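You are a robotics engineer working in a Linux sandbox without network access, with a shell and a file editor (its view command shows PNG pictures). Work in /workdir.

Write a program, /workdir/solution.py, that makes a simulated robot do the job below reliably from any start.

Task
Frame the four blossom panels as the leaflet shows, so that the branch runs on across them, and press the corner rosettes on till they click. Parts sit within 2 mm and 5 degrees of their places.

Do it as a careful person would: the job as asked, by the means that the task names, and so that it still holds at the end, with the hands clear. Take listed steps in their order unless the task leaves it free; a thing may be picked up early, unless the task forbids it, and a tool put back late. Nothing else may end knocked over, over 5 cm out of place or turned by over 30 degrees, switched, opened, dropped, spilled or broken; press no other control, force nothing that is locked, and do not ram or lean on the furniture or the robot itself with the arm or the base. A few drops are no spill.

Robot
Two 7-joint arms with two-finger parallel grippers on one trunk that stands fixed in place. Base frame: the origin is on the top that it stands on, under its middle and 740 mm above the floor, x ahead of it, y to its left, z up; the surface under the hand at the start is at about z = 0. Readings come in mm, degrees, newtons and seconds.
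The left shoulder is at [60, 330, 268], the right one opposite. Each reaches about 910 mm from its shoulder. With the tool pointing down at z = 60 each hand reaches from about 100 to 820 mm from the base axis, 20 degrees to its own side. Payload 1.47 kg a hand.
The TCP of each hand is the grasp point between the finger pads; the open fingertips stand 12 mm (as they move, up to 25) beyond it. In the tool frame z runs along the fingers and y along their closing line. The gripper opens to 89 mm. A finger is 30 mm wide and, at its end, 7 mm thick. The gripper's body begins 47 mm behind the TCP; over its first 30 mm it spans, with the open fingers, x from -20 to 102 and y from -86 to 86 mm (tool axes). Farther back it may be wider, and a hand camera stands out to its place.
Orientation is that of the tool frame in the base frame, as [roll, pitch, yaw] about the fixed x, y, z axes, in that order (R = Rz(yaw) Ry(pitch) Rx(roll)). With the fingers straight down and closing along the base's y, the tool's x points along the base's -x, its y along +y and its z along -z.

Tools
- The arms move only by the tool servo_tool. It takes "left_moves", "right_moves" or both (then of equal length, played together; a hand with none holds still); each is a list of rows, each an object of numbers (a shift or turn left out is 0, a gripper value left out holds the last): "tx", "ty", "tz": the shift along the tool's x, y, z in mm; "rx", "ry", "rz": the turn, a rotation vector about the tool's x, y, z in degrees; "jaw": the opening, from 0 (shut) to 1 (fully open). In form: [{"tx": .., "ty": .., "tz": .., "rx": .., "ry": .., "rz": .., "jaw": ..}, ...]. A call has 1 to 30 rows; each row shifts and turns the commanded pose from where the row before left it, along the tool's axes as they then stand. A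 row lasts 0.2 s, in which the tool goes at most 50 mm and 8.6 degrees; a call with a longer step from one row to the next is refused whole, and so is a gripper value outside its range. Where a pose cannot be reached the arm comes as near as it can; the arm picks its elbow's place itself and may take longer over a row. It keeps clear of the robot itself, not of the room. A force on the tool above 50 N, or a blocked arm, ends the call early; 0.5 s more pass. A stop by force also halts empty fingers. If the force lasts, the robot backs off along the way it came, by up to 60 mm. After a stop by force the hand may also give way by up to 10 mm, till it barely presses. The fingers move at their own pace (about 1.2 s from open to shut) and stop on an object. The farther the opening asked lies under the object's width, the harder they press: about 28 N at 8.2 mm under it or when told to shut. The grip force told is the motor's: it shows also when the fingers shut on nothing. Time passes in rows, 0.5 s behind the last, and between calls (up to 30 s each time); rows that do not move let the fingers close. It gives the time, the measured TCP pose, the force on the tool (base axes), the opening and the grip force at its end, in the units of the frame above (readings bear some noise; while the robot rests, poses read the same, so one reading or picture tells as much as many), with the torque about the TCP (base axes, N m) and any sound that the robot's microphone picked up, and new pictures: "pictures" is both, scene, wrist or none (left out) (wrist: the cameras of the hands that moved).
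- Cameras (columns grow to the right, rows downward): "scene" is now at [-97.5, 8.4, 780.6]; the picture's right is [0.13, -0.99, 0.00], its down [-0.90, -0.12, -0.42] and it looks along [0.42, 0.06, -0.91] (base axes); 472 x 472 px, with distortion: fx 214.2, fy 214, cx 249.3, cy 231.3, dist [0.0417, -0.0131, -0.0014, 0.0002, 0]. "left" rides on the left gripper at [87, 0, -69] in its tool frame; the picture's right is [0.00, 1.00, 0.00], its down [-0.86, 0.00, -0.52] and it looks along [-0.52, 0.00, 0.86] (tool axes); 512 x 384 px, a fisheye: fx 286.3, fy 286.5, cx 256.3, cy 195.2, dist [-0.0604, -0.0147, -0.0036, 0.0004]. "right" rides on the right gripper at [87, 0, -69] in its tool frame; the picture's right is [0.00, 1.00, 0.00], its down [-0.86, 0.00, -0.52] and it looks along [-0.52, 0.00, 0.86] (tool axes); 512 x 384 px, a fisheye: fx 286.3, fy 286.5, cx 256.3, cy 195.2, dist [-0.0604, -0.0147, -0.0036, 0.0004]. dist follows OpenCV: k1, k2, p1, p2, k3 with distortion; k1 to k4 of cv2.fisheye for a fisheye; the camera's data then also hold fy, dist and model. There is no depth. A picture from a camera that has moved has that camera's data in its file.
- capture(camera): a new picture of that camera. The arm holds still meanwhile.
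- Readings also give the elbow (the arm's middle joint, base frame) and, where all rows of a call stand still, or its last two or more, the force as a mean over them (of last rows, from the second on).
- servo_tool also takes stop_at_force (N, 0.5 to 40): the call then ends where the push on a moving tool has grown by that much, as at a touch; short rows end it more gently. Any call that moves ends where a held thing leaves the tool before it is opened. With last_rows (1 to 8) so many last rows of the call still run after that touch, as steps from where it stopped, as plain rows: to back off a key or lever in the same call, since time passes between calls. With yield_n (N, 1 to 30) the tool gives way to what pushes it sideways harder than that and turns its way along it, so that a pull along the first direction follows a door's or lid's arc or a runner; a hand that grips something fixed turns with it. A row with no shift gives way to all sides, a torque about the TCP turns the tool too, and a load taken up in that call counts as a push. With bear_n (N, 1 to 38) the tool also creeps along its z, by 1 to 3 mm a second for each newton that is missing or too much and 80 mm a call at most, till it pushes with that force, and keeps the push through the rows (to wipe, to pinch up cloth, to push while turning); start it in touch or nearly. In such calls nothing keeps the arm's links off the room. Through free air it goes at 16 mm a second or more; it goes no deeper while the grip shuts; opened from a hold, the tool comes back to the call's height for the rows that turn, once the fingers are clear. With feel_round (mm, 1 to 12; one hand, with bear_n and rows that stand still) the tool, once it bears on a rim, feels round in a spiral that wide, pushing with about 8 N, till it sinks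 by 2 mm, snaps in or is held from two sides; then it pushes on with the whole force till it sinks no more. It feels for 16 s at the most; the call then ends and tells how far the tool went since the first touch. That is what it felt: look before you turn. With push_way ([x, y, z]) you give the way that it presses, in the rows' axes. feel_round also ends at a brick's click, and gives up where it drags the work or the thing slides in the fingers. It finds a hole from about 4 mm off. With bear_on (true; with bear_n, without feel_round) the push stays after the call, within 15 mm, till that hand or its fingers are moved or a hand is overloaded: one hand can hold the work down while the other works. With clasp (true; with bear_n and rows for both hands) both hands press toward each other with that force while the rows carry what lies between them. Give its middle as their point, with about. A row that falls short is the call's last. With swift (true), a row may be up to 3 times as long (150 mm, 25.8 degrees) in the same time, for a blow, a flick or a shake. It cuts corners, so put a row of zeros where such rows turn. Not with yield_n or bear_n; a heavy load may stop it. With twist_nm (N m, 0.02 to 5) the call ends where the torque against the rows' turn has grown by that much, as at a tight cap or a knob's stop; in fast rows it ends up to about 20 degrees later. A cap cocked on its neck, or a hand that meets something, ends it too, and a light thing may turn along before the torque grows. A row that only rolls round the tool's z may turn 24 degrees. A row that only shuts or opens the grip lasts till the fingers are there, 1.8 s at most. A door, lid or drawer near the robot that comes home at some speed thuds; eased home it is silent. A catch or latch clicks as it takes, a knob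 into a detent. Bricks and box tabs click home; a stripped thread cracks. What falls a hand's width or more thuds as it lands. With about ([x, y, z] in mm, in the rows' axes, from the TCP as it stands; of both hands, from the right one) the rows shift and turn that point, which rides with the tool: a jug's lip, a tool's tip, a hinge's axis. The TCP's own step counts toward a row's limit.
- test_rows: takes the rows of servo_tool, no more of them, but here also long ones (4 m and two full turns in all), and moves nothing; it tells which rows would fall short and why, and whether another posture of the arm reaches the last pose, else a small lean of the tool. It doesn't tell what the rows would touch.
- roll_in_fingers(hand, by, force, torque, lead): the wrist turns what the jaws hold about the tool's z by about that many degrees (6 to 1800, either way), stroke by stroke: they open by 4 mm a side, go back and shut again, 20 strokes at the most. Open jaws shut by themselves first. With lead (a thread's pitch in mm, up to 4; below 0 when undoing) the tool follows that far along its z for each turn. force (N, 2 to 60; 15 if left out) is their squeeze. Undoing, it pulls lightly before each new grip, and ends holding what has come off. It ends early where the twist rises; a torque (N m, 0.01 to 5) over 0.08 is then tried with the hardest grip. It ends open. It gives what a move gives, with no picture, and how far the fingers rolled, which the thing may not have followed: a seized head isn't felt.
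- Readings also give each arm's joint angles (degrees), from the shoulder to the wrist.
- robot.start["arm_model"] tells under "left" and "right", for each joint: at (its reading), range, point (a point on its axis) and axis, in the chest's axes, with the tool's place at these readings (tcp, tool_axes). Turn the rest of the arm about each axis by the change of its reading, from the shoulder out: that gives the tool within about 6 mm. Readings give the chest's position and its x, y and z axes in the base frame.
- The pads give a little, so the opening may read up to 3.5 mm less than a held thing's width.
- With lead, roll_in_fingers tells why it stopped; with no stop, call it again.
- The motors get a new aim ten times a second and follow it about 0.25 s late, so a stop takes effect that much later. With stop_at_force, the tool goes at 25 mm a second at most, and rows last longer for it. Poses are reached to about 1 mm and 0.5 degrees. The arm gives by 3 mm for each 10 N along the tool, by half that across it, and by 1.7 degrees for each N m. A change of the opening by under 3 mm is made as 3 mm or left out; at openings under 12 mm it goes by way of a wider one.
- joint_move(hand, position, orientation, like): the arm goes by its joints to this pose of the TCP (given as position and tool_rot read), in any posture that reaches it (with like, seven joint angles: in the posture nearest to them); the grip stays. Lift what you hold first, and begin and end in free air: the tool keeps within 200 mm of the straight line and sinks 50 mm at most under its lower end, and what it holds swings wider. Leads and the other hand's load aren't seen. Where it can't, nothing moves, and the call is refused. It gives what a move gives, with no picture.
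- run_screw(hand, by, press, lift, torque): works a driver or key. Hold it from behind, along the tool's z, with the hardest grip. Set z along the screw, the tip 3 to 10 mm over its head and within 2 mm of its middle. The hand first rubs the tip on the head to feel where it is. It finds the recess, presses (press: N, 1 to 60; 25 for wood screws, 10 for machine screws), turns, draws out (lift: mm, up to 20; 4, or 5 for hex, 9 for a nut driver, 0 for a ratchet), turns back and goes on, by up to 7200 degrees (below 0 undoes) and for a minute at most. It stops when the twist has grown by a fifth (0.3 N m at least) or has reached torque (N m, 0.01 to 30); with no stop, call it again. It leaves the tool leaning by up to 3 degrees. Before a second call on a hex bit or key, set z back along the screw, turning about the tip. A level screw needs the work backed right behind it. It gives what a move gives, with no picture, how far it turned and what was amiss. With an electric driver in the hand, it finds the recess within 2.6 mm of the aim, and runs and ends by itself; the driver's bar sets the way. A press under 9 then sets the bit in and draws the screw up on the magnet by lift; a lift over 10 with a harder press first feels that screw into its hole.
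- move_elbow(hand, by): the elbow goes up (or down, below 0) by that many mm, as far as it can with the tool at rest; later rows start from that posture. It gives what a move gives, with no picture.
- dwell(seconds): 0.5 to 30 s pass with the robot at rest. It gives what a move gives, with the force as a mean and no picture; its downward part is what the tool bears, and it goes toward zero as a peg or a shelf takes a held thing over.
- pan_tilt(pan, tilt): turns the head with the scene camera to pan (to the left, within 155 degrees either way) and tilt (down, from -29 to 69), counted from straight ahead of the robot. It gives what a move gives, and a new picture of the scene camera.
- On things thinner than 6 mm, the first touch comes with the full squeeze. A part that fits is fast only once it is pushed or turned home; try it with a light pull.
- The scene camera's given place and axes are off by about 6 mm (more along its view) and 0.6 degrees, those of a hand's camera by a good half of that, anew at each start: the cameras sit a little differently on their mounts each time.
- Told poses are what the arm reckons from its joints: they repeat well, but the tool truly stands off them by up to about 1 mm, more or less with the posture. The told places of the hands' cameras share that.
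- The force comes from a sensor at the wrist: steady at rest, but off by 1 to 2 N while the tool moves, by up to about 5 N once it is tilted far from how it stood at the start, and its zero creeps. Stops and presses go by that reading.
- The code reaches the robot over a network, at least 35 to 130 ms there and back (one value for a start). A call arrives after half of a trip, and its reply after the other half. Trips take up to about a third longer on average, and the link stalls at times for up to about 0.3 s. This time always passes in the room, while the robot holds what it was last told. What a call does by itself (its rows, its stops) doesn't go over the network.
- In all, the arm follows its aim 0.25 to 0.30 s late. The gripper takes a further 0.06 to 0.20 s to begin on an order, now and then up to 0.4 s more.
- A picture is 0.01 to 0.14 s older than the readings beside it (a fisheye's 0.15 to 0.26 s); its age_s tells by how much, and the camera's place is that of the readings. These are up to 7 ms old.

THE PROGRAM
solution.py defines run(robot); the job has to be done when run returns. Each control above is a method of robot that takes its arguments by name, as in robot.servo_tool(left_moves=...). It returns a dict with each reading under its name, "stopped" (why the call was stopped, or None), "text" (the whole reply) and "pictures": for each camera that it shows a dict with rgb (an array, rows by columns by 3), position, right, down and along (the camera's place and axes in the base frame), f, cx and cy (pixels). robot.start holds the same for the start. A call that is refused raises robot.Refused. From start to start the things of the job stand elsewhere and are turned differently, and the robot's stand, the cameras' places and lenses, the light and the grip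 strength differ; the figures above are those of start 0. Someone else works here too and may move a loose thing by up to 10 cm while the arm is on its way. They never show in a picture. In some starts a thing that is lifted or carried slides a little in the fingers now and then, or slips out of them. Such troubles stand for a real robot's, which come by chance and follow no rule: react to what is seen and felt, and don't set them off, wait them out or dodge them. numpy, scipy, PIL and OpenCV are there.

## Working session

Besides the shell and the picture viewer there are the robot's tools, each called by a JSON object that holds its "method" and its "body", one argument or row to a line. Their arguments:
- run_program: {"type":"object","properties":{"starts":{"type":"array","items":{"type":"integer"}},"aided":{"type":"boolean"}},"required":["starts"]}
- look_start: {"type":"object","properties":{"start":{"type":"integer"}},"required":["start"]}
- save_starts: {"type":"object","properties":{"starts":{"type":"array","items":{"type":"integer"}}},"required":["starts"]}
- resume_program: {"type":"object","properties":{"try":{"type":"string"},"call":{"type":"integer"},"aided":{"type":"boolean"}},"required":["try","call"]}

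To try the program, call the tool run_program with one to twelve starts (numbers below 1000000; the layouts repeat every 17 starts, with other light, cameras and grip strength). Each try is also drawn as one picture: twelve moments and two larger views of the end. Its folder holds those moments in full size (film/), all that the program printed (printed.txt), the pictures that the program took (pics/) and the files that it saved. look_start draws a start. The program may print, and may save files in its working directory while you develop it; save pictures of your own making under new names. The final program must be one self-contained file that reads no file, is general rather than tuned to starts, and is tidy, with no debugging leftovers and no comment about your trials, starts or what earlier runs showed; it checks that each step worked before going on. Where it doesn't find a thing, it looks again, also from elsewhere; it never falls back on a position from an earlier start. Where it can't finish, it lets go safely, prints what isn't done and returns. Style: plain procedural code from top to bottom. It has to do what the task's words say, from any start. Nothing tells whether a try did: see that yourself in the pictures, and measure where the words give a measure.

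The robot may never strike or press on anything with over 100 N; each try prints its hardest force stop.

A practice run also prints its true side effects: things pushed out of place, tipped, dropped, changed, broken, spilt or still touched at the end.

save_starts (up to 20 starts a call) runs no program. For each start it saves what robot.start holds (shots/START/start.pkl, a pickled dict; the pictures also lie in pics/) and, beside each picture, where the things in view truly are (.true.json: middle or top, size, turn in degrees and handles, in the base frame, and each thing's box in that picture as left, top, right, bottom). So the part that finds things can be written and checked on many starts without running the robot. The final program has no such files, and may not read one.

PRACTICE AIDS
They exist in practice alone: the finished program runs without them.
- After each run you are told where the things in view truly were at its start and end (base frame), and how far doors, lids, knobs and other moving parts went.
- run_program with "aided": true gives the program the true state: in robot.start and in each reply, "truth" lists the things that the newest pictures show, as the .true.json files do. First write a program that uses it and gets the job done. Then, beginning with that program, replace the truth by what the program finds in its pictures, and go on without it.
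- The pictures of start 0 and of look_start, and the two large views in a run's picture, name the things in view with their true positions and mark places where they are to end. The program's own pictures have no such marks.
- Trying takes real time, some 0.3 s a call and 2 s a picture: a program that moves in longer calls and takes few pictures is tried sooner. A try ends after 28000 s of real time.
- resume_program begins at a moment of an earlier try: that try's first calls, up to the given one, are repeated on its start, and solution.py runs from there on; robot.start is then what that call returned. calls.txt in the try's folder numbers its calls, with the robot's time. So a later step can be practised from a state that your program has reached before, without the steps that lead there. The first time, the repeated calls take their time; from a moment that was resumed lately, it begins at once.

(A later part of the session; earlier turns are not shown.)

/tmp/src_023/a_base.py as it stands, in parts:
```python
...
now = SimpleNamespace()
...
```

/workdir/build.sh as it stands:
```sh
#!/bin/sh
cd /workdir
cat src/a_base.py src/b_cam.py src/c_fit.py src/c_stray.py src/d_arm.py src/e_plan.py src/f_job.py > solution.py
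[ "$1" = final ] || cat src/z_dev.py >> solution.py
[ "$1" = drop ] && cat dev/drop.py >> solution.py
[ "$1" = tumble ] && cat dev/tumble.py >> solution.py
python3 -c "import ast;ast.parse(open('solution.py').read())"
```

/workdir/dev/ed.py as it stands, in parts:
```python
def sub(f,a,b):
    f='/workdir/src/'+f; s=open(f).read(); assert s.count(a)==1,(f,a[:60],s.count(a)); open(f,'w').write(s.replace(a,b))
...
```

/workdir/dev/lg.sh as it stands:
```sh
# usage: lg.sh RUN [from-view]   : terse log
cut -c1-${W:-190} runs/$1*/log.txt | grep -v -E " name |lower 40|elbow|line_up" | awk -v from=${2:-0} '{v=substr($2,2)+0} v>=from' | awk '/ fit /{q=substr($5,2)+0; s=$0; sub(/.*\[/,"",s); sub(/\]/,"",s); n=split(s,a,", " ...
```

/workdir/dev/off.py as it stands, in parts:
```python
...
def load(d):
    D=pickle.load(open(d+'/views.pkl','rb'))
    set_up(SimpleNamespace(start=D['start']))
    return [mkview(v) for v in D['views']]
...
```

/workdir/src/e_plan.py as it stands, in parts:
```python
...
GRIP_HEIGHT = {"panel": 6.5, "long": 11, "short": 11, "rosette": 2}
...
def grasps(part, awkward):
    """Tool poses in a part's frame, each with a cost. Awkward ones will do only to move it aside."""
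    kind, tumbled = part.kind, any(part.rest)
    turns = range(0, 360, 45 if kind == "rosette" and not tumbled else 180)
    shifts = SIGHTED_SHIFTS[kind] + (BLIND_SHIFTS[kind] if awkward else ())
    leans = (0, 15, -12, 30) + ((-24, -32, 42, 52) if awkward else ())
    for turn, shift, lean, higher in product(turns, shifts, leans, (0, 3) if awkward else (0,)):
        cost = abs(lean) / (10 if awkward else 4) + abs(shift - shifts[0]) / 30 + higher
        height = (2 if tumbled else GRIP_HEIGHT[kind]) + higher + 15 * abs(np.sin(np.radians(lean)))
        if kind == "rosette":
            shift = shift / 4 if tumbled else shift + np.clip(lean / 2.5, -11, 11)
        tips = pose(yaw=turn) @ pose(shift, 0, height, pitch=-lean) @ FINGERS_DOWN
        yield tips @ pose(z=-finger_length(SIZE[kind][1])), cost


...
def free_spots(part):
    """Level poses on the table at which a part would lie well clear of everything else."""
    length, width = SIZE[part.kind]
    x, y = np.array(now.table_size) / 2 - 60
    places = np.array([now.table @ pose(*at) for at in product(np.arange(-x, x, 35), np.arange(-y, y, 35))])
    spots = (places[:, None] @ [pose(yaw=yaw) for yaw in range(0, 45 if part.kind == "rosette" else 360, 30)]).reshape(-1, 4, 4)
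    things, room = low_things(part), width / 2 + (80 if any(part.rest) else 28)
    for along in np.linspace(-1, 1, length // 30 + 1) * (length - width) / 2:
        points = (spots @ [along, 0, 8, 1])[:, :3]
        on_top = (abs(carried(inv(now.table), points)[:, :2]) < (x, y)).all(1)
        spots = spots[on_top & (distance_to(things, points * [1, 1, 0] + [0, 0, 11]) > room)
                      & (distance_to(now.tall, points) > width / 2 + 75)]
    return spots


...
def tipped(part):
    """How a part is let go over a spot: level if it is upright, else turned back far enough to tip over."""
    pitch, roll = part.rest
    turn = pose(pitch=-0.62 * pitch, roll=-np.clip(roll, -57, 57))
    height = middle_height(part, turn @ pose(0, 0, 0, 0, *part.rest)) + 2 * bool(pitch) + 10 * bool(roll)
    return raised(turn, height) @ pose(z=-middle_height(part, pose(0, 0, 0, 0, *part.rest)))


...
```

View /workdir/dev/a.png

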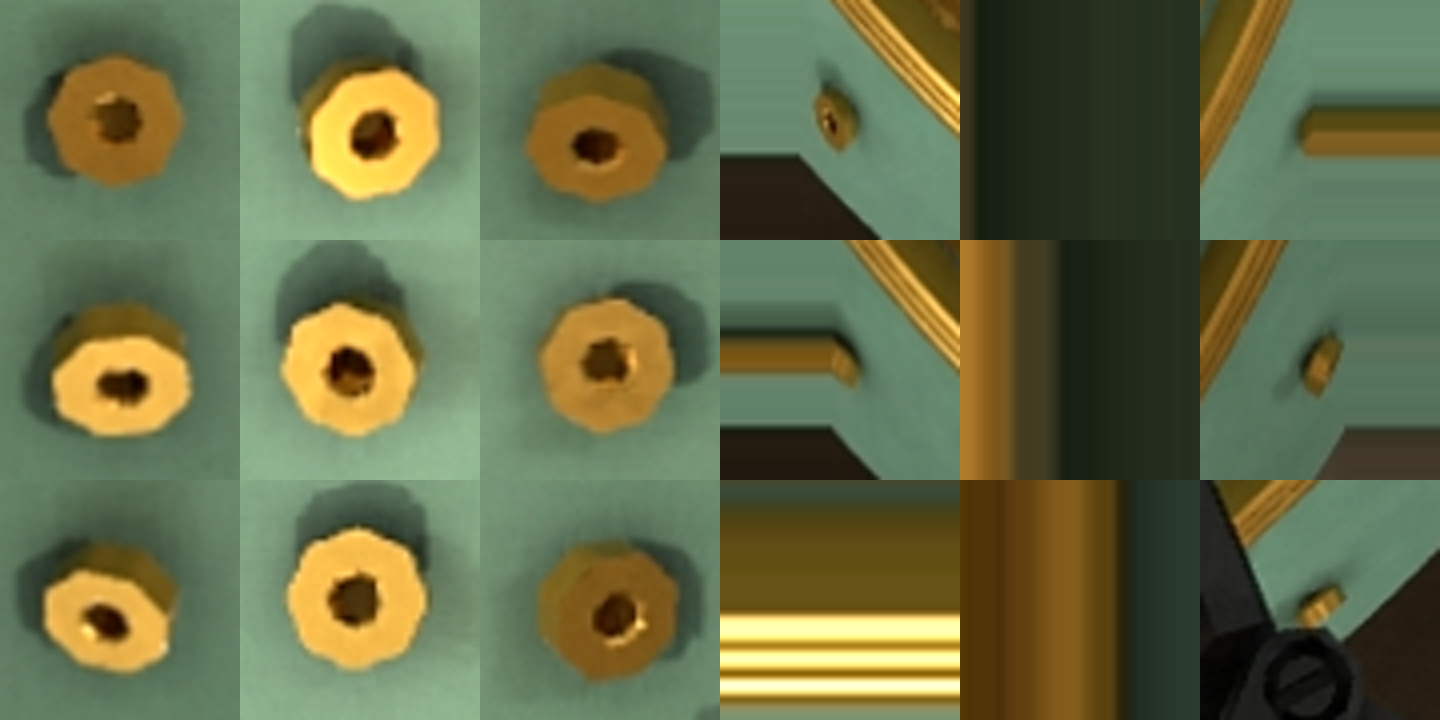

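```bash
cd /workdir; export PYTHONPATH=dev:$PYTHONPATH; cat > /tmp/e.py <<'E'
from ed import *
sub('e_plan.py','(2 if tumbled else GRIP_HEIGHT[kind])','GRIP_HEIGHT[kind]')
sub('e_plan.py',' + 2 * bool(pitch) + 10 * bool(roll)\n',' + 2 * any(part.rest)\n')
sub('e_plan.py','np.array(now.table_size) / 2 - 60','np.array(now.table_size) / 2 - (150 if any(part.rest) else 60)')
E
python3 /tmp/e.py; ./build.sh; cat > /tmp/t.py <<'E'
from off import *
V=load('runs/025_start124'); print(now.table.round(1), now.table_size)
E
python3 /tmp/t.py
```

```text
[[  0.    1.    0.  353.7]
 [ -1.    0.   -0.  110.1]
 [ -0.    0.    1.    0. ]
 [  0.    0.    0.    1. ]] (1291.342529296875, 807.8004150390625)
```

{"method": "run_program", "body": {
  "starts": [136,137,138,139,140,141,142,143,144,145,146,147],
  "aided": true
}}

```text
start 136: the program ran to its end; ended at 943 s after 646 calls; force stops 0; side effects: none; picture: runs/026_start136/film.png
truly, at the start (base frame, mm): frame back board middle [266.0, 78.0, 20.0], turned -93.0 degrees; white blossom panel middle [507.0, -244.0, 9.0], turned -65.0 degrees; pink blossom panel middle [294.0, -148.0, 9.0], turned -101.0 degrees; red blossom panel middle [458.0, 55.0, 9.0], turned -4.0 degrees; blue blossom panel middle [487.0, -407.0, 9.0], turned 150.0 degrees; long gilt moulding middle [302.0, 278.0, 10.0], turned -3.0 degrees; short gilt moulding middle [351.0, 408.0, 10.0], turned 180.0 degrees; long gilt moulding middle [274.0, 360.0, 10.0], turned -3.0 degrees; short gilt moulding middle [339.0, 559.0, 10.0], turned 98.0 degrees; corner rosette middle [270.0, -314.0, 8.0], turned 31.0 degrees; corner rosette middle [63.0, -172.0, 8.0], turned -54.0 degrees; corner rosette middle [159.0, -206.0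, 8.0], turned -160.0 degrees; corner rosette middle [331.0, -226.0, 8.0], turned 110.0 degrees; leaflet middle [665.0, 125.0, 133.0], turned -89.0 degrees
truly, at the end (base frame, mm): frame back board middle [264.0, 77.0, 20.0], turned -94.0 degrees; white blossom panel middle [270.0, 169.0, 18.0], turned -94.0 degrees; pink blossom panel middle [266.0, 108.0, 18.0], turned -94.0 degrees; red blossom panel middle [262.0, 47.0, 18.0], turned -94.0 degrees; blue blossom panel middle [255.0, -15.0, 18.0], turned -94.0 degrees; long gilt moulding middle [352.0, 72.0, 22.0], turned -94.0 degrees; short gilt moulding middle [273.0, 211.0, 22.0], turned 176.0 degrees; long gilt moulding middle [176.0, 82.0, 22.0], turned -94.0 degrees; short gilt moulding middle [255.0, -57.0, 22.0], turned -4.0 degrees; corner rosette middle [343.0, -62.0, 40.0], turned 42.0 degrees; corner rosette middle [185.0, 217.0, 40.0], turned -139.0 degrees; corner rosette middle [361.0, 205.0, 40.0], turned 130.0 degrees; corner rosette middle [167.0, -51.0, 40.0], turned 85.0 degrees
Trouble: stopped in row 5 (left hand): the held thing left the tool; the commanded pose is now the measured one
  943 v111 END cpu 67 {'panel': 4, 'long': 2, 'short': 2, 'rosette': 4}

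start 137: the program ran to its end; ended at 699 s after 515 calls; force stops 0; side effects: none; picture: runs/026_start137/film.png
truly, at the start (base frame, mm): frame back board middle [330.0, 150.0, 20.0], turned -90.0 degrees; white blossom panel middle [441.0, -141.0, 9.0], turned 83.0 degrees; pink blossom panel middle [237.0, -82.0, 9.0], turned -61.0 degrees; red blossom panel middle [435.0, -52.0, 9.0], turned 84.0 degrees; blue blossom panel middle [254.0, -214.0, 9.0], turned -94.0 degrees; long gilt moulding middle [302.0, 346.0, 10.0], turned 7.0 degrees; short gilt moulding middle [373.0, 597.0, 10.0], turned -12.0 degrees; long gilt moulding middle [247.0, 443.0, 10.0], turned -13.0 degrees; short gilt moulding middle [308.0, 531.0, 10.0], turned 2.0 degrees; corner rosette middle [572.0, -201.0, 8.0], turned 155.0 degrees; corner rosette middle [124.0, 34.0, 8.0], turned -116.0 degrees; corner rosette middle [219.0, -339.0, 8.0], turned 140.0 degrees; corner rosette middle [358.0, -278.0, 8.0], turned 89.0 degrees; leaflet middle [618.0, 207.0, 133.0], turned -91.0 degrees
truly, at the end (base frame, mm): frame back board middle [328.0, 150.0, 20.0], turned -90.0 degrees; white blossom panel middle [329.0, 244.0, 18.0], turned -90.0 degrees; pink blossom panel middle [328.0, 181.0, 18.0], turned -90.0 degrees; red blossom panel middle [329.0, 120.0, 18.0], turned -90.0 degrees; blue blossom panel middle [325.0, 57.0, 18.0], turned -90.0 degrees; long gilt moulding middle [416.0, 149.0, 22.0], turned -90.0 degrees; short gilt moulding middle [328.0, 285.0, 22.0], turned 0.0 degrees; long gilt moulding middle [240.0, 151.0, 22.0], turned -90.0 degrees; short gilt moulding middle [327.0, 16.0, 22.0], turned 0.0 degrees; corner rosette middle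 [241.0, 285.0, 40.0], turned -92.0 degrees; corner rosette middle [417.0, 284.0, 40.0], turned -90.0 degrees; corner rosette middle [239.0, 17.0, 40.0], turned 45.0 degrees; corner rosette middle [415.0, 16.0, 40.0], turned 90.0 degrees
  699 v90 END cpu 36 {'panel': 4, 'long': 2, 'short': 2, 'rosette': 4}

start 138: the program ran to its end; ended at 749 s after 598 calls; force stops 0; side effects: none; picture: runs/026_start138/film.png
truly, at the start (base frame, mm): frame back board middle [341.0, 110.0, 20.0], turned 26.0 degrees; white blossom panel middle [394.0, -420.0, 9.0], turned -143.0 degrees; pink blossom panel middle [253.0, -101.0, 9.0], turned -87.0 degrees; red blossom panel middle [559.0, -193.0, 9.0], turned 75.0 degrees; blue blossom panel middle [349.0, -191.0, 9.0], turned -100.0 degrees; long gilt moulding middle [338.0, 309.0, 10.0], turned 2.0 degrees; short gilt moulding middle [380.0, 416.0, 10.0], turned 0.0 degrees; long gilt moulding middle [409.0, 369.0, 10.0], turned -1.0 degrees; short gilt moulding middle [409.0, 509.0, 10.0], turned -179.0 degrees; corner rosette middle [224.0, -221.0, 8.0], turned 158.0 degrees; corner rosette middle [360.0, -281.0, 8.0], turned -87.0 degrees; corner rosette middle [139.0, -256.0, 8.0], turned 124.0 degrees; corner rosette middle [526.0, -298.0, 8.0], turned 87.0 degrees; leaflet middle [659.0, 88.0, 133.0], turned -92.0 degrees
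truly, at the end (base frame, mm): frame back board middle [341.0, 109.0, 20.0], turned 26.0 degrees; white blossom panel middle [425.0, 150.0, 18.0], turned -154.0 degrees; pink blossom panel middle [369.0, 122.0, 18.0], turned -154.0 degrees; red blossom panel middle [314.0, 95.0, 18.0], turned -154.0 degrees; blue blossom panel middle [257.0, 71.0, 18.0], turned -154.0 degrees; long gilt moulding middle [381.0, 30.0, 22.0], turned 26.0 degrees; short gilt moulding middle [462.0, 168.0, 22.0], turned -64.0 degrees; long gilt moulding middle [302.0, 188.0, 22.0], turned 26.0 degrees; short gilt moulding middle [221.0, 50.0, 22.0], turned 116.0 degrees; corner rosette middle [260.0, -29.0, 40.0], turned -157.0 degrees; corner rosette middle [182.0, 129.0, 40.0], turned -18.0 degrees; corner rosette middle [423.0, 247.0, 40.0], turned 116.0 degrees; corner rosette middle [500.0, 89.0, 40.0], turned 116.0 degrees
  749 v113 END cpu 51 {'panel': 4, 'long': 2, 'short': 2, 'rosette': 4}

start 139: the program ran to its end; ended at 801 s after 559 calls; force stops 0; side effects: none; picture: runs/026_start139/film.png
truly, at the start (base frame, mm): frame back board middle [331.0, -13.0, 20.0], turned -14.0 degrees; white blossom panel middle [477.0, -487.0, 9.0], turned -111.0 degrees; pink blossom panel middle [250.0, -224.0, 9.0], turned -62.0 degrees; red blossom panel middle [425.0, -218.0, 9.0], turned 87.0 degrees; blue blossom panel middle [526.0, -329.0, 9.0], turned 129.0 degrees; long gilt moulding middle [341.0, 179.0, 10.0], turned -3.0 degrees; short gilt moulding middle [385.0, 464.0, 10.0], turned -17.0 degrees; long gilt moulding middle [297.0, 254.0, 10.0], turned 8.0 degrees; short gilt moulding middle [394.0, 349.0, 10.0], turned 8.0 degrees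; corner rosette middle [282.0, -312.0, 8.0], turned -149.0 degrees; corner rosette middle [408.0, -291.0, 8.0], turned 89.0 degrees; corner rosette middle [600.0, -229.0, 8.0], turned -73.0 degrees; corner rosette middle [349.0, -346.0, 8.0], turned -58.0 degrees; leaflet middle [663.0, 58.0, 133.0], turned -90.0 degrees
truly, at the end (base frame, mm): frame back board middle [331.0, -13.0, 20.0], turned -14.0 degrees; white blossom panel middle [241.0, 10.0, 18.0], turned -14.0 degrees; pink blossom panel middle [302.0, -6.0, 18.0], turned -14.0 degrees; red blossom panel middle [361.0, -19.0, 18.0], turned -14.0 degrees; blue blossom panel middle [422.0, -37.0, 18.0], turned -14.0 degrees; long gilt moulding middle [311.0, -99.0, 22.0], turned -14.0 degrees; short gilt moulding middle [201.0, 19.0, 22.0], turned -104.0 degrees; long gilt moulding middle [352.0, 73.0, 22.0], turned 167.0 degrees; short gilt moulding middle [462.0, -44.0, 22.0], turned -103.0 degrees; corner rosette middle [180.0, -67.0, 40.0], turned -148.0 degrees; corner rosette middle [482.0, 42.0, 40.0], turned 122.0 degrees; corner rosette middle [222.0, 104.0, 40.0], turned -11.0 degrees; corner rosette middle [441.0, -130.0, 40.0], turned -59.0 degrees
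Trouble: the short is not where it was
  801 v99 END cpu 41 {'panel': 4, 'long': 2, 'short': 2, 'rosette': 4}

start 140: the program ran to its end; ended at 846 s after 595 calls; force stops 0; side effects: none; picture: runs/026_start140/film.png
truly, at the start (base frame, mm): frame back board middle [284.0, -49.0, 20.0], turned -1.0 degrees; white blossom panel middle [650.0, -335.0, 9.0], turned -147.0 degrees; pink blossom panel middle [169.0, -242.0, 9.0], turned -176.0 degrees; red blossom panel middle [286.0, -576.0, 9.0], turned -104.0 degrees; blue blossom panel middle [92.0, -539.0, 9.0], turned 147.0 degrees; long gilt moulding middle [401.0, 115.0, 10.0], turned 1.0 degrees; short gilt moulding middle [404.0, 258.0, 10.0], turned 4.0 degrees; long gilt moulding middle [379.0, 164.0, 10.0], turned -2.0 degrees; short gilt moulding middle [348.0, 380.0, 10.0], turned -3.0 degrees; corner rosette middle [348.0, -206.0, 8.0], turned -88.0 degrees; corner rosette middle [337.0, -466.0, 8.0], turned -90.0 degrees; corner rosette middle [135.0, -412.0, 8.0], turned 130.0 degrees; corner rosette middle [351.0, -291.0, 8.0], turned 53.0 degrees; leaflet middle [667.0, -20.0, 133.0], turned -92.0 degrees
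truly, at the end (base frame, mm): frame back board middle [285.0, -50.0, 20.0], turned -1.0 degrees; white blossom panel middle [192.0, -49.0, 18.0], turned -1.0 degrees; pink blossom panel middle [254.0, -50.0, 18.0], turned -1.0 degrees; red blossom panel middle [316.0, -50.0, 18.0], turned -1.0 degrees; blue blossom panel middle [378.0, -54.0, 18.0], turned -1.0 degrees; long gilt moulding middle [286.0, 38.0, 22.0], turned -1.0 degrees; short gilt moulding middle [419.0, -52.0, 22.0], turned -91.0 degrees; long gilt moulding middle [284.0, -139.0, 22.0], turned -1.0 degrees; short gilt moulding middle [151.0, -48.0, 22.0], turned -91.0 degrees; corner rosette middle [420.0, 36.0, 40.0], turned -47.0 degrees; corner rosette middle [150.0, -136.0, 40.0], turned 0.0 degrees; corner rosette middle [418.0, -140.0, 40.0], turned -135.0 degrees; corner rosette middle [152.0, 39.0, 40.0], turned 89.0 degrees
Trouble: the panel does not lie in its seat
  846 v103 END cpu 52 {'panel': 4, 'long': 2, 'short': 2, 'rosette': 4}

start 141: the program ran to its end; ended at 828 s after 616 calls; force stops 0; side effects: none; picture: runs/026_start141/film.png
truly, at the start (base frame, mm): frame back board middle [365.0, 200.0, 20.0], turned -175.0 degrees; white blossom panel middle [615.0, -208.0, 9.0], turned 96.0 degrees; pink blossom panel middle [285.0, -39.0, 9.0], turned -160.0 degrees; red blossom panel middle [534.0, -98.0, 9.0], turned 94.0 degrees; blue blossom panel middle [487.0, -381.0, 9.0], turned 95.0 degrees; long gilt moulding middle [406.0, 528.0, 10.0], turned -6.0 degrees; short gilt moulding middle [366.0, 425.0, 10.0], turned -2.0 degrees; long gilt moulding middle [356.0, 360.0, 10.0], turned -2.0 degrees; short gilt moulding middle [397.0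, 469.0, 10.0], turned 0.0 degrees; corner rosette middle [203.0, -300.0, 8.0], turned 91.0 degrees; corner rosette middle [340.0, -227.0, 8.0], turned 11.0 degrees; corner rosette middle [207.0, -119.0, 8.0], turned 35.0 degrees; corner rosette middle [229.0, -186.0, 8.0], turned 45.0 degrees; leaflet middle [666.0, 169.0, 133.0], turned -90.0 degrees
truly, at the end (base frame, mm): frame back board middle [364.0, 199.0, 20.0], turned -174.0 degrees; white blossom panel middle [456.0, 208.0, 18.0], turned -174.0 degrees; pink blossom panel middle [394.0, 202.0, 18.0], turned -174.0 degrees; red blossom panel middle [333.0, 196.0, 18.0], turned -174.0 degrees; blue blossom panel middle [271.0, 193.0, 18.0], turned -174.0 degrees; long gilt moulding middle [355.0, 287.0, 22.0], turned 6.0 degrees; short gilt moulding middle [497.0, 212.0, 22.0], turned -84.0 degrees; long gilt moulding middle [373.0, 112.0, 22.0], turned 6.0 degrees; short gilt moulding middle [230.0, 186.0, 22.0], turned -85.0 degrees; corner rosette middle [506.0, 125.0, 40.0], turned -39.0 degrees; corner rosette middle [239.0, 98.0, 40.0], turned 6.0 degrees; corner rosette middle [488.0, 300.0, 40.0], turned 95.0 degrees; corner rosette middle [221.0, 274.0, 40.0], turned 7.0 degrees
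  828 v108 END cpu 48 {'panel': 4, 'long': 2, 'short': 2, 'rosette': 4}

start 142: the program ran to its end; ended at 778 s after 528 calls; force stops 0; side effects: none; picture: runs/026_start142/film.png
truly, at the start (base frame, mm): frame back board middle [396.0, 244.0, 20.0], turned -2.0 degrees; white blossom panel middle [401.0, -122.0, 9.0], turned -32.0 degrees; pink blossom panel middle [562.0, -208.0, 9.0], turned -169.0 degrees; red blossom panel middle [364.0, 62.0, 9.0], turned -128.0 degrees; blue blossom panel middle [149.0, -43.0, 9.0], turned -92.0 degrees; long gilt moulding middle [255.0, 402.0, 10.0], turned 0.0 degrees; short gilt moulding middle [388.0, 517.0, 10.0], turned 0.0 degrees; long gilt moulding middle [267.0, 455.0, 10.0], turned -4.0 degrees; short gilt moulding middle [304.0, 576.0, 10.0], turned -175.0 degrees; corner rosette middle [179.0, 115.0, 8.0], turned 110.0 degrees; corner rosette middle [281.0, -276.0, 8.0], turned 16.0 degrees; corner rosette middle [218.0, -280.0, 8.0], turned -7.0 degrees; corner rosette middle [187.0, -200.0, 8.0], turned 3.0 degrees; leaflet middle [669.0, 219.0, 133.0], turned -91.0 degrees
truly, at the end (base frame, mm): frame back board middle [395.0, 242.0, 20.0], turned -2.0 degrees; white blossom panel middle [302.0, 245.0, 18.0], turned -2.0 degrees; pink blossom panel middle [364.0, 244.0, 18.0], turned -2.0 degrees; red blossom panel middle [426.0, 242.0, 18.0], turned -2.0 degrees; blue blossom panel middle [487.0, 236.0, 18.0], turned -2.0 degrees; long gilt moulding middle [398.0, 331.0, 22.0], turned -2.0 degrees; short gilt moulding middle [529.0, 238.0, 22.0], turned -92.0 degrees; long gilt moulding middle [392.0, 154.0, 22.0], turned -2.0 degrees; short gilt moulding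 middle [260.0, 247.0, 22.0], turned 88.0 degrees; corner rosette middle [258.0, 159.0, 40.0], turned 88.0 degrees; corner rosette middle [264.0, 335.0, 40.0], turned -5.0 degrees; corner rosette middle [531.0, 326.0, 40.0], turned 45.0 degrees; corner rosette middle [526.0, 150.0, 40.0], turned -45.0 degrees
  778 v92 END cpu 37 {'panel': 4, 'long': 2, 'short': 2, 'rosette': 4}

start 143: the program ran to its end; ended at 929 s after 665 calls; force stops 0; side effects: none; picture: runs/026_start143/film.png
truly, at the start (base frame, mm): frame back board middle [236.0, -114.0, 20.0], turned 153.0 degrees; white blossom panel middle [668.0, -325.0, 9.0], turned 80.0 degrees; pink blossom panel middle [253.0, -321.0, 9.0], turned -80.0 degrees; red blossom panel middle [458.0, -376.0, 9.0], turned 76.0 degrees; blue blossom panel middle [190.0, -489.0, 9.0], turned 166.0 degrees; long gilt moulding middle [389.0, 90.0, 10.0], turned -8.0 degrees; short gilt moulding middle [357.0, 235.0, 10.0], turned -2.0 degrees; long gilt moulding middle [388.0, 160.0, 10.0], turned 4.0 degrees; short gilt moulding middle [274.0, 385.0, 10.0], turned -134.0 degrees; corner rosette middle [446.0, -286.0, 8.0], turned 33.0 degrees; corner rosette middle [294.0, -480.0, 8.0], turned 82.0 degrees; corner rosette middle [271.0, -403.0, 8.0], turned -9.0 degrees; corner rosette middle [263.0, -543.0, 8.0], turned -142.0 degrees; leaflet middle [659.0, 16.0, 133.0], turned -90.0 degrees
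truly, at the end (base frame, mm): frame back board middle [237.0, -114.0, 20.0], turned 153.0 degrees; white blossom panel middle [154.0, -72.0, 18.0], turned -27.0 degrees; pink blossom panel middle [210.0, -100.0, 18.0], turned -27.0 degrees; red blossom panel middle [265.0, -128.0, 18.0], turned -27.0 degrees; blue blossom panel middle [319.0, -159.0, 18.0], turned -27.0 degrees; long gilt moulding middle [278.0, -36.0, 22.0], turned -27.0 degrees; short gilt moulding middle [357.0, -176.0, 22.0], turned -117.0 degrees; long gilt moulding middle [197.0, -193.0, 22.0], turned -27.0 degrees; short gilt moulding middle [118.0, -53.0, 22.0], turned 63.0 degrees; corner rosette middle [158.0, 25.0, 40.0], turned 107.0 degrees; corner rosette middle [397.0, -97.0, 40.0], turned 108.0 degrees; corner rosette middle [316.0, -254.0, 40.0], turned 18.0 degrees; corner rosette middle [78.0, -131.0, 40.0], turned -71.0 degrees
Trouble: the fingers missed the rosette
Trouble: no rosette found that a hand can take
  929 v118 END cpu 64 {'panel': 4, 'long': 2, 'short': 2, 'rosette': 4}

start 144: the program ran to its end; ended at 1049 s after 727 calls; force stops 0; side effects: none; picture: runs/026_start144/film.png
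truly, at the start (base frame, mm): frame back board middle [338.0, -43.0, 20.0], turned -88.0 degrees; white blossom panel middle [513.0, -287.0, 9.0], turned 85.0 degrees; pink blossom panel middle [109.0, -14.0, 9.0], turned 158.0 degrees; red blossom panel middle [499.0, -426.0, 9.0], turned -105.0 degrees; blue blossom panel middle [301.0, -265.0, 9.0], turned 102.0 degrees; long gilt moulding middle [286.0, 207.0, 10.0], turned -1.0 degrees; short gilt moulding middle [352.0, 317.0, 10.0], turned 1.0 degrees; long gilt moulding middle [310.0, 260.0, 10.0], turned 179.0 degrees; short gilt moulding middle [325.0, 455.0, 10.0], turned 136.0 degrees; corner rosette middle [392.0, -383.0, 8.0], turned -94.0 degrees; corner rosette middle [189.0, -214.0, 8.0], turned 127.0 degrees; corner rosette middle [485.0, -172.0, 8.0], turned 25.0 degrees; corner rosette middle [233.0, -416.0, 8.0], turned 162.0 degrees; leaflet middle [621.0, 118.0, 133.0], turned -90.0 degrees
truly, at the end (base frame, mm): frame back board middle [337.0, -43.0, 20.0], turned -88.0 degrees; white blossom panel middle [333.0, 49.0, 18.0], turned -88.0 degrees; pink blossom panel middle [335.0, -13.0, 18.0], turned -88.0 degrees; red blossom panel middle [338.0, -75.0, 18.0], turned -88.0 degrees; blue blossom panel middle [338.0, -137.0, 18.0], turned -88.0 degrees; long gilt moulding middle [249.0, -46.0, 22.0], turned 92.0 degrees; short gilt moulding middle [343.0, -178.0, 22.0], turned 2.0 degrees; long gilt moulding middle [425.0, -40.0, 22.0], turned 92.0 degrees; short gilt moulding middle [331.0, 91.0, 22.0], turned -178.0 degrees; corner rosette middle [254.0, -181.0, 40.0], turned -43.0 degrees; corner rosette middle [420.0, 94.0, 40.0], turned 137.0 degrees; corner rosette middle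 [244.0, 87.0, 40.0], turned 94.0 degrees; corner rosette middle [430.0, -174.0, 40.0], turned 47.0 degrees
Trouble: stopped in row 5 (right hand): the held thing left the tool; the commanded pose is now the measured one
Trouble: stopped in row 5 (right hand): the held thing left the tool; the commanded pose is now the measured one
 1049 v127 END cpu 79 {'panel': 4, 'long': 2, 'short': 2, 'rosette': 4}

start 145: the program ran to its end; ended at 1063 s after 650 calls; force stops 0; side effects: none; picture: runs/026_start145/film.png
truly, at the start (base frame, mm): frame back board middle [336.0, 272.0, 20.0], turned 91.0 degrees; white blossom panel middle [551.0, -98.0, 9.0], turned -61.0 degrees; pink blossom panel middle [266.0, -17.0, 9.0], turned 64.0 degrees; red blossom panel middle [509.0, 30.0, 9.0], turned 85.0 degrees; blue blossom panel middle [372.0, -170.0, 9.0], turned -32.0 degrees; long gilt moulding middle [309.0, 457.0, 10.0], turned 2.0 degrees; short gilt moulding middle [306.0, 582.0, 10.0], turned 1.0 degrees; long gilt moulding middle [312.0, 515.0, 10.0], turned 1.0 degrees; short gilt moulding middle [274.0, 703.0, 10.0], turned -134.0 degrees; corner rosette middle [89.0, -96.0, 8.0], turned -76.0 degrees; corner rosette middle [239.0, -124.0, 8.0], turned 40.0 degrees; corner rosette middle [267.0, -181.0, 8.0], turned -14.0 degrees; corner rosette middle [141.0, -190.0, 8.0], turned -42.0 degrees; leaflet middle [612.0, 323.0, 133.0], turned -92.0 degrees
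truly, at the end (base frame, mm): frame back board middle [336.0, 272.0, 20.0], turned 90.0 degrees; white blossom panel middle [336.0, 365.0, 18.0], turned -90.0 degrees; pink blossom panel middle [336.0, 303.0, 18.0], turned -90.0 degrees; red blossom panel middle [336.0, 242.0, 18.0], turned -90.0 degrees; blue blossom panel middle [334.0, 179.0, 18.0], turned -90.0 degrees; long gilt moulding middle [424.0, 273.0, 22.0], turned -90.0 degrees; short gilt moulding middle [337.0, 138.0, 22.0], turned 0.0 degrees; long gilt moulding middle [247.0, 272.0, 22.0], turned 90.0 degrees; short gilt moulding middle [334.0, 406.0, 22.0], turned -180.0 degrees; corner rosette middle [89.0, -96.0, 8.0], turned -76.0 degrees; corner rosette middle [423.0, 407.0, 40.0], turned 136.0 degrees; corner rosette middle [425.0, 139.0, 40.0], turned 44.0 degrees; corner rosette middle [276.0, 114.0, 9.0], turned 135.0 degrees
Trouble: stopped in row 12 (left hand): the held thing left the tool; the commanded pose is now the measured one
Trouble: the fingers missed the rosette
Trouble: no rosette found that a hand can take
Trouble: the fingers missed the rosette
Trouble: no rosette found that a hand can take
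Trouble: no rosette found that a hand can take
Trouble: no rosette found that a hand can take
Not done: 2 of 4 rosette parts are not in place.
 1063 v117 END cpu 120 {'panel': 4, 'long': 2, 'short': 2, 'rosette': 2}

start 146: the program ran to its end; ended at 1181 s after 808 calls; force stops 0; side effects: none; picture: runs/026_start146/film.png
truly, at the start (base frame, mm): frame back board middle [449.0, 140.0, 20.0], turned -140.0 degrees; white blossom panel middle [203.0, -307.0, 9.0], turned -62.0 degrees; pink blossom panel middle [256.0, -100.0, 9.0], turned -42.0 degrees; red blossom panel middle [438.0, -137.0, 9.0], turned -144.0 degrees; blue blossom panel middle [240.0, 326.0, 9.0], turned 162.0 degrees; long gilt moulding middle [556.0, 303.0, 10.0], turned -49.0 degrees; short gilt moulding middle [726.0, 483.0, 10.0], turned 153.0 degrees; long gilt moulding middle [598.0, 355.0, 10.0], turned -42.0 degrees; short gilt moulding middle [647.0, 436.0, 10.0], turned -54.0 degrees; corner rosette middle [195.0, 193.0, 8.0], turned 139.0 degrees; corner rosette middle [193.0, -53.0, 8.0], turned -13.0 degrees; corner rosette middle [139.0, 72.0, 8.0], turned 21.0 degrees; corner rosette middle [432.0, -234.0, 8.0], turned 90.0 degrees; leaflet middle [705.0, 54.0, 133.0], turned -131.0 degrees
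truly, at the end (base frame, mm): frame back board middle [464.0, 117.0, 20.0], turned -129.0 degrees; white blossom panel middle [522.0, 189.0, 18.0], turned -129.0 degrees; pink blossom panel middle [483.0, 141.0, 18.0], turned -129.0 degrees; red blossom panel middle [444.0, 93.0, 18.0], turned -129.0 degrees; blue blossom panel middle [403.0, 47.0, 18.0], turned -129.0 degrees; long gilt moulding middle [396.0, 173.0, 22.0], turned 51.0 degrees; short gilt moulding middle [548.0, 221.0, 22.0], turned 141.0 degrees; long gilt moulding middle [532.0, 61.0, 22.0], turned 51.0 degrees; short gilt moulding middle [379.0, 13.0, 22.0], turned -39.0 degrees; corner rosette middle [617.0, 165.0, 40.0], turned -132.0 degrees; corner rosette middle [447.0, -43.0, 40.0], turned -39.0 degrees; corner rosette middle [480.0, 276.0, 40.0], turned 96.0 degrees; corner rosette middle [311.0, 69.0, 40.0], turned 140.0 degrees
Trouble: stopped in row 16 (right hand): the held thing left the tool; the commanded pose is now the measured one
Trouble: stopped in row 3 (left hand): the held thing left the tool; the commanded pose is now the measured one
Trouble: the fingers met something above the panel
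 1181 v143 END cpu 95 {'panel': 4, 'long': 2, 'short': 2, 'rosette': 4}

start 147: the program ran to its end; ended at 1259 s after 993 calls; force stops 0; side effects: fr rosette4 on the floor; picture: runs/026_start147/film.png
truly, at the start (base frame, mm): frame back board middle [330.0, -33.0, 20.0], turned -93.0 degrees; white blossom panel middle [472.0, -386.0, 9.0], turned -98.0 degrees; pink blossom panel middle [100.0, -189.0, 9.0], turned 105.0 degrees; red blossom panel middle [381.0, -273.0, 9.0], turned -83.0 degrees; blue blossom panel middle [195.0, -329.0, 9.0], turned -66.0 degrees; long gilt moulding middle [340.0, 150.0, 10.0], turned 0.0 degrees; short gilt moulding middle [343.0, 260.0, 10.0], turned 0.0 degrees; long gilt moulding middle [341.0, 205.0, 10.0], turned 5.0 degrees; short gilt moulding middle [139.0, 351.0, 10.0], turned 87.0 degrees; corner rosette middle [393.0, -490.0, 8.0], turned 53.0 degrees; corner rosette middle [306.0, -396.0, 8.0], turned 119.0 degrees; corner rosette middle [625.0, -423.0, 8.0], turned -172.0 degrees; corner rosette middle [530.0, -289.0, 8.0], turned -41.0 degrees; leaflet middle [610.0, -34.0, 133.0], turned -88.0 degrees
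truly, at the end (base frame, mm): frame back board middle [330.0, -34.0, 20.0], turned -93.0 degrees; white blossom panel middle [334.0, 58.0, 18.0], turned -93.0 degrees; pink blossom panel middle [331.0, -4.0, 18.0], turned -93.0 degrees; red blossom panel middle [329.0, -66.0, 18.0], turned -93.0 degrees; blue blossom panel middle [324.0, -128.0, 18.0], turned -93.0 degrees; long gilt moulding middle [242.0, -30.0, 22.0], turned 88.0 degrees; short gilt moulding middle [335.0, 100.0, 22.0], turned -3.0 degrees; long gilt moulding middle [418.0, -38.0, 22.0], turned 87.0 degrees; short gilt moulding middle [324.0, -168.0, 22.0], turned 177.0 degrees; corner rosette middle [393.0, -490.0, 8.0], turned 53.0 degrees; corner rosette middle [248.0, 103.0, 40.0], turned 178.0 degrees; corner rosette middle [625.0, -423.0, 8.0], turned -172.0 degrees; corner rosette middle [320.0, -792.0, -732.0], turned -85.0 degrees
Trouble: the panel does not lie in its seat
Trouble: the fingers missed the short
Trouble: stopped in row 2 (right hand): the held thing left the tool; the commanded pose is now the measured one
Trouble: no rosette found that a hand can take
Trouble: the fingers missed the rosette
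Trouble: the fingers missed the rosette
Trouble: the fingers missed the rosette
Not done: 3 of 4 rosette parts are not in place.
 1258 v125 END cpu 147 {'panel': 4, 'long': 2, 'short': 2, 'rosette': 1}
```

```bash
cd /workdir; for s in 145 147; do sh dev/lg.sh 026_start$s | grep -v -E "TEST|no travel|fit |line_up|off_seat|parts|mounts" | awk '/PLAN rosette/{f=1} f' | cut -c1-200; echo; done
```

```text
  501 v66 PLAN rosette [267.0, -182.0] ('direct', 0.0, 'left', 'gap', 39, 'shift', 0.0, 'pick', [552.0, -68.0, 27.0, -19.0, -0.0], 'put', [412.0, -28.0, 59.0, 6.0, 0.0])
  524 v67   grip left
  536 v70   lower 10.0 False [423.7, 138.8, 60.2] F [-1.0, 0.9, 4.7] 
  550 v72   !! left stopped in row 19 (left hand): the force on the tool changed by as much as was asked; the commanded pose now lies on the row's line, as far along as the tool got snap [42
  550 v72   lower 43.0 True [425.1, 137.8, 71.7] F [-0.2, 0.4, 2.3] snap
  551 v72   press (np.float64(47.28962403982641), 'snap')
  551 v72 DONE rosette
  551 v72 PLAN rosette [239.0, -124.0] ('direct', 0.0, 'left', 'gap', 39, 'shift', 0.0, 'pick', [488.0, -68.0, 27.0, -7.0, -0.0], 'put', [370.0, 12.0, 59.0, 11.0, -0.0])
  566 v73   grip left
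  582 v76   lower 10.0 False [421.4, 405.7, 57.5] F [0.7, 0.5, 0.0] 
  597 v78   !! left stopped in row 19 (left hand): the force on the tool changed by as much as was asked; the commanded pose now lies on the row's line, as far along as the tool got snap [42
  597 v78   lower 43.0 True [424.0, 406.4, 71.5] F [-0.4, 0.0, 2.9] snap
  598 v78   press (np.float64(47.15180871055766), 'snap')
  598 v78 DONE rosette
  598 v78 PLAN rosette [141.0, -191.0] ('direct', 3.5, 'left', 'gap', 39, 'shift', 0.0, 'pick', [527.0, -81.0, 30.0, 122.0, 12.0], 'put', [272.0, -46.0, 62.0, -21.0, 12.0])
  610 v79 PLAN rosette [140.0, -191.0] ('direct', 3.3, 'left', 'gap', 39, 'shift', 0.0, 'pick', [527.0, -81.0, 30.0, 106.0, 12.0], 'put', [272.0, -46.0, 62.0, -21.0, 12.0])
  622 v80   grip left
  629 v81   !! left stopped in row 12 (left hand): the held thing left the tool; the commanded pose is now the measured one None [252.6, 117.7, 89.0] 12
  629 v81 TROUBLE stopped in row 12 (left hand): the held thing left the tool; the commanded pose is now the measured one
  677 v87 LOCATE rosette True (160, 0) [0.8, 0.97, 0.7, 0.64, 0.79] [267.8, 110.7, 1.0] [-1.3, 0.5, -92.8] 6
  700 v87 STRAY PLAN rosette (10.3, 'left', 'gap', 39, 'grasp', [15.0, 0.0, 31.0], 'pick', [314.0, -49.0, 32.0, -45.0, 32.0, -2.0], 'put', [416.0, -41.0, 27.0, -50.0, -67.0, 0.0])
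  722 v87 TROUBLE the fingers missed the rosette
  770 v93 LOCATE rosette True (160, 0) [0.85, 0.98, 0.73, 0.74, 0.83] [267.0, 113.0, 1.2] [-1.1, 5.4, 0.1] 6
  770 v93 STRAY PLAN rosette None
  770 v93 STRAY PLAN rosette None
  770 v93 TROUBLE no rosette found that a hand can take
  831 v99 LOCATE rosette True (160, 0) [0.83, 0.98, 0.7, 0.7, 0.81] [267.3, 112.7, 0.4] [-0.3, 0.6, -89.7] 6
  831 v99 STRAY PLAN rosette (10.9, 'left', 'gap', 39, 'grasp', [15.0, 0.0, 31.0], 'pick', [312.0, -48.0, 32.0, -42.0, 33.0, -0.0], 'put', [465.0, -41.0, 27.0, -49.0, -67.0, 0.0])
  862 v99   !! left stopped in row 1 (left hand): the held thing left the tool; the commanded pose is now the measured one None [267.3, 93.9, 34.5] 1
  862 v99 TROUBLE the fingers missed the rosette
  913 v105 LOCATE rosette True (160, 0) [0.8, 0.96, 0.64, 0.74, 0.77] [276.8, 115.2, 3.9] [-0.4, -19.0, 87.9] 6
  913 v105 STRAY PLAN rosette None
  913 v105 STRAY PLAN rosette None
  913 v105 TROUBLE no rosette found that a hand can take
  976 v111 LOCATE rosette True (160, 0) [0.82, 0.98, 0.7, 0.73, 0.79] [274.8, 113.2, 2.0] [2.4, -11.8, 178.6] 6
  976 v111 STRAY PLAN rosette None
  976 v111 STRAY PLAN rosette None
  976 v111 TROUBLE no rosette found that a hand can take
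 1042 v117 LOCATE rosette True (160, 0) [0.82, 0.97, 0.67, 0.77, 0.8] [277.3, 115.1, 2.0] [-0.3, -13.2, 91.2] 6
 1042 v117 STRAY PLAN rosette None
 1042 v117 STRAY PLAN rosette None
 1042 v117 TROUBLE no rosette found that a hand can take
 1063 v117 END cpu 120 {'panel': 4, 'long': 2, 'short': 2, 'rosette': 2}

  782 v92 PLAN rosette [306.0, -395.0] ('direct', 0.5, 'right', 'gap', 39, 'shift', 0.0, 'pick', [254.0, -15.0, 27.0, 16.0, -0.0], 'put', [471.0, 67.0, 59.0, -2.0, 0.0])
  797 v93   grip right
  811 v96   lower 10.0 False [246.6, 102.1, 60.1] F [-0.8, -0.3, 3.6] 
  824 v98   !! right stopped in row 20 (right hand): the force on the tool changed by as much as was asked; the commanded pose now lies on the row's line, as far along as the tool got snap [
  824 v98   lower 43.0 True [246.7, 102.7, 71.3] F [0.0, -0.1, 1.7] snap
  825 v98   press (np.float64(46.51593805913474), 'snap')
  825 v98 DONE rosette
  825 v98 PLAN rosette [530.0, -289.0] ('direct', 3.1, 'right', 'gap', 39, 'shift', 0.0, 'pick', [471.0, 5.0, 30.0, -82.0, 12.0], 'put', [385.0, 24.0, 62.0, -4.0, 12.0])
  840 v99 PLAN rosette [529.0, -288.0] ('direct', 3.0, 'right', 'gap', 39, 'shift', 0.0, 'pick', [471.0, 5.0, 30.0, -68.0, 12.0], 'put', [385.0, 24.0, 62.0, -4.0, 12.0])
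  853 v100   grip right
  857 v101   !! right stopped in row 2 (right hand): the held thing left the tool; the commanded pose is now the measured one thud [514.7, -268.6, 201.3] 11
  857 v101 TROUBLE stopped in row 2 (right hand): the held thing left the tool; the commanded pose is now the measured one
  859 v101   !! right None thud [514.6, -268.7, 201.2] 1
  909 v107 LOCATE rosette True (90, 0) [0.35, 0.83, -0.0, 0.29, 0.04] [528.3, -134.4, 31.3] [-0.0, 0.1, 12.8] 6
  909 v107 STRAY PLAN rosette None
  909 v107 STRAY PLAN rosette None
  909 v107 TROUBLE no rosette found that a hand can take
  976 v113 LOCATE rosette True (160, 0) [0.09, 0.86, -0.0, 0.04, 0.06] [405.9, -158.9, 32.5] [-0.2, -2.8, 89.4] 6
 1001 v113 STRAY PLAN rosette None
 1001 v113 STRAY PLAN rosette (12.9, 'right', 'gap', 39, 'grasp', [13.0, 0.0, 31.0], 'pick', [391.0, 28.0, 64.0, 61.0, 29.0, -0.0], 'put', [464.0, -16.0, 25.0, -74.0, -67.0, 0.0])
 1044 v113 TROUBLE the fingers missed the rosette
 1097 v119 LOCATE rosette True (160, 0) [0.13, 0.98, 0.07, 0.06, 0.1] [245.6, -158.2, 31.8] [-0.5, -3.0, 18.0] 6
 1124 v119 STRAY PLAN rosette (10.5, 'right', 'gap', 39, 'grasp', [13.0, 0.0, 31.0], 'pick', [264.0, 42.0, 64.0, -24.0, 29.0, -1.0], 'put', [398.0, 1.0, 25.0, -61.0, -67.0, -0.0])
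 1143 v119 TROUBLE the fingers missed the rosette
 1195 v125 LOCATE rosette True (160, 0) [0.11, 0.85, 0.02, 0.06, 0.08] [242.4, -160.2, 31.6] [0.1, 0.8, 82.6] 6
 1220 v125 STRAY PLAN rosette (12.2, 'right', 'gap', 39, 'grasp', [13.0, 0.0, 31.0], 'pick', [260.0, 45.0, 63.0, 38.0, 33.0, 0.0], 'put', [414.0, -8.0, 25.0, -82.0, -67.0, 0.0])
 1246 v125 TROUBLE the fingers missed the rosette
 1258 v125 END cpu 147 {'panel': 4, 'long': 2, 'short': 2, 'rosette': 1}
```

```bash
cd /workdir; sh dev/lg.sh 026_start146 | grep -v -E "TEST|no travel|fit rosette|line_up|parts|mounts" | awk '/PLAN (long|short|rosette)/{exit} 1' | cut -c1-200
```

```text
  117 v12 PLAN white [203.0, -309.0] ('relay', 4.7, 'right', 'gap', 61, 'shift', 6.0, 'pick', [150.0, 9.0, 34.0, 19.0, 24.0], 'put', [277.0, 24.0, 34.0, -39.0, 24.0])
  134 v13   grip right
  136 v14    fit white q0.60 [-0.5, -0.1, -0.5, 0.0, -1.1, -0.1]
  136 v14    fit white q0.40 [0.7, -0.1, -2.6, 0.0, -4.1, -0.1]
  136 v14    fit white q0.44 [1.3, -0.2, -3.6, 0.0, -5.5, -0.1]
  145 v14   lower 27.0 True [313.9, -218.9, 38.8] F [0.3, 1.1, -0.2] 
  151 v14 PLAN white [308.0, -217.0] ('direct', 2.2, 'right', 'gap', 61, 'shift', 18.0, 'pick', [259.0, 27.0, 30.0, -42.0, 0.0], 'put', [705.0, 50.0, 39.0, -100.0, 0.0])
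  167 v15   grip right
  176 v16   !! right stopped in row 16 (right hand): the held thing left the tool; the commanded pose is now the measured one None [507.7, 214.0, 86.9] 16
  176 v16 TROUBLE stopped in row 16 (right hand): the held thing left the tool; the commanded pose is now the measured one
  221 v22 LOCATE white True (0, 0) [0.64, 0.9, 0.63, 0.57] [519.2, 185.8, 12.8] [-0.9, -0.2, -53.1] 6
  221 v22 STRAY PLAN white (0.8, 'left', 'gap', 61, 'grasp', [-18.0, 0.0, 30.0], 'pick', [467.0, -16.0, 43.0, -37.0, -0.0, -1.0], 'put', [396.0, 23.0, 30.0, 21.0, 0.0, -0.0])
  252 v22   grip left
  264 v22   lower 27.0 False [423.3, 486.8, 30.6] F [-1.0, -0.8, 6.0] 
  311 v28 LOCATE white True (0, 0) [0.33, 0.89, 0.32, 0.29] [434.4, 497.5, 1.0] [-0.0, -0.4, 43.7] 6
  358 v35 PLAN red [438.0, -137.0] ('direct', 0.1, 'left', 'gap', 61, 'shift', 18.0, 'pick', [582.0, -51.0, 31.0, -3.0, -0.0], 'put', [405.0, -29.0, 39.0, -21.0, -0.0])
  391 v36   grip left
  395 v37   !! left stopped in row 3 (left hand): the held thing left the tool; the commanded pose is now the measured one None [425.7, -121.8, 198.7] 3
  395 v37 TROUBLE stopped in row 3 (left hand): the held thing left the tool; the commanded pose is now the measured one
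  454 v43 LOCATE red True (0, 0) [0.51, 0.88, 0.51, 0.41] [434.8, -139.0, 0.8] [-0.1, 0.3, -48.4] 6
  523 v51 PLAN red [434.0, -139.0] ('direct', 0.9, 'right', 'gap', 61, 'shift', 18.0, 'pick', [416.0, 30.0, 30.0, -78.0, -0.0], 'put', [583.0, 53.0, 39.0, -102.0, 0.0])
  544 v52   grip right
  557 v55   lower 8.5 True [414.3, 134.0, 39.0] F [0.6, 0.3, 0.3] 
  558 v56   off_seat red [0.7, 0.6] [-0.2, 0.5, 0.6, 0.0, -0.0, -0.1]
  562 v57   off_seat red [0.7, 1.1] [0.0, 0.5, 0.8, -0.0, -0.3, -0.2]
  562 v57 DONE red
  563 v57 PLAN blue [239.0, 323.0] ('direct', 2.3, 'right', 'gap', 61, 'shift', 14.0, 'pick', [691.0, 75.0, 30.0, -3.0, -0.0], 'put', [522.0, 54.0, 39.0, 77.0, 0.0])
  580 v58   grip right
  591 v61   lower 8.5 True [369.8, 90.8, 39.3] F [0.4, -0.2, -1.0] 
  592 v62   off_seat blue [0.1, 1.4] [0.0, -0.1, 1.2, -0.1, -0.1, -0.0]
  597 v63   lower 8.5 True [372.5, 93.5, 41.7] F [0.1, 0.3, 0.4] 
  598 v64   off_seat blue [2.7, 3.6] [-0.7, 2.6, 3.3, 0.2, -0.1, 0.1]
  603 v65   lower 8.5 True [369.7, 90.7, 38.6] F [0.5, 0.2, 0.2] 
  603 v66   off_seat blue [0.4, 0.4] [0.1, -0.3, 0.3, 0.0, 0.0, 0.0]
  607 v67   off_seat blue [0.3, 1.0] [-0.2, 0.1, 0.7, -0.2, 0.2, 0.2]
  607 v67 DONE blue
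  616 v67 PLAN pink [256.0, -100.0] ('direct', 0.9, 'left', 'gap', 61, 'shift', 18.0, 'pick', [480.0, -68.0, 30.0, 115.0, -0.0], 'put', [431.0, -21.0, 39.0, -29.0, -0.0])
  638 v68 TROUBLE the fingers met something above the panel
  695 v75 PLAN pink [254.0, -188.0] ('direct', 1.7, 'left', 'gap', 61, 'shift', 18.0, 'pick', [544.0, -68.0, 30.0, -58.0, 0.0], 'put', [463.0, -23.0, 39.0, 154.0, 0.0])
  720 v76   grip left
  740 v79   lower 8.5 True [485.0, 146.0, 38.7] F [-0.2, 0.1, 0.4] 
  741 v80   off_seat pink [0.5, 0.5] [0.4, 0.5, 0.4, -0.2, -0.0, 0.0]
  744 v81   off_seat pink [0.8, 0.4] [0.2, 0.4, 0.2, -0.0, -0.1, -0.3]
  744 v81 DONE pink
  747 v81 PLAN white [437.0, 500.0] ('direct', 1.1, 'left', 'gap', 61, 'shift', 14.0, 'pick', [427.0, 25.0, 30.0, 20.0, -0.0], 'put', [490.0, -17.0, 39.0, -33.0, 0.0])
  766 v82   grip left
  780 v85   lower 8.5 True [528.8, 189.3, 38.8] F [0.3, 0.2, 0.1] 
  781 v86   off_seat white [0.4, 0.4] [0.0, 0.4, 0.2, 0.0, -0.1, 0.0]
  784 v87   off_seat white [0.7, 0.2] [0.7, 0.3, 0.1, -0.3, -0.0, 0.1]
  784 v87 DONE white
```

```bash
cd /workdir; export PYTHONPATH=dev:$PYTHONPATH; python3 -c "import mujoco; print(mujoco.__version__)" 2>&1; python3 -c "import pybullet" 2>&1 | tail -1; ./build.sh final; cat > /tmp/t.py <<'E'
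from off import *
V=load('runs/026_start146')
last=None
for i,v in enumerate(V):
    for t in v.read.get('truth',[]):
        if 'board' in t['name']:
            c=(t['centre'][:2],t['yaw'])
            if last is None or norm(np.array(c[0])-last[0])>1.5: print(i,round(v.clock),c)
            last=c
E
python3 /tmp/t.py; grep -E "^ *(16[0-9]|17[0-9]|18[0-9]) " runs/026_start146/log.txt | cut -c1-200; ls runs/026_start146; sed -n 1,3p runs/026_start146/calls.txt
```

```text
3.10.0
ModuleNotFoundError: No module named 'pybullet'
0 12 ([449.0, 140.0], -140.0)
96 842 ([450.0, 136.0], -138.0)
97 844 ([453.0, 131.0], -136.0)
98 852 ([458.0, 124.0], -133.0)
100 859 ([464.0, 117.0], -129.0)
  165 v15   lower 40.0 False [291.7, -213.1, 29.9] F [0.8, 0.1, -0.1] 
  167 v15   grip right
  170 v16    fit white q1.00 [-0.1, -0.1, 0.3, -0.0, 0.1, -0.1]
  176 v16   !! right stopped in row 16 (right hand): the held thing left the tool; the commanded pose is now the measured one None [507.7, 214.0, 86.9] 16
  176 v16 TROUBLE stopped in row 16 (right hand): the held thing left the tool; the commanded pose is now the measured one
  189 v17   elbow right 21 40 39 84 -27 66 -9 -> 48 34 1 85 -1 62 -23 [0.2, 0.6, -0.3, -0.1, -0.0, 0.1] 
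calls.txt
film
film.png
log.txt
pics
printed.txt
solution.py
views.pkl
1 0.1 s test_rows
2 0.9 s servo_tool
3 6.2 s servo_tool
```

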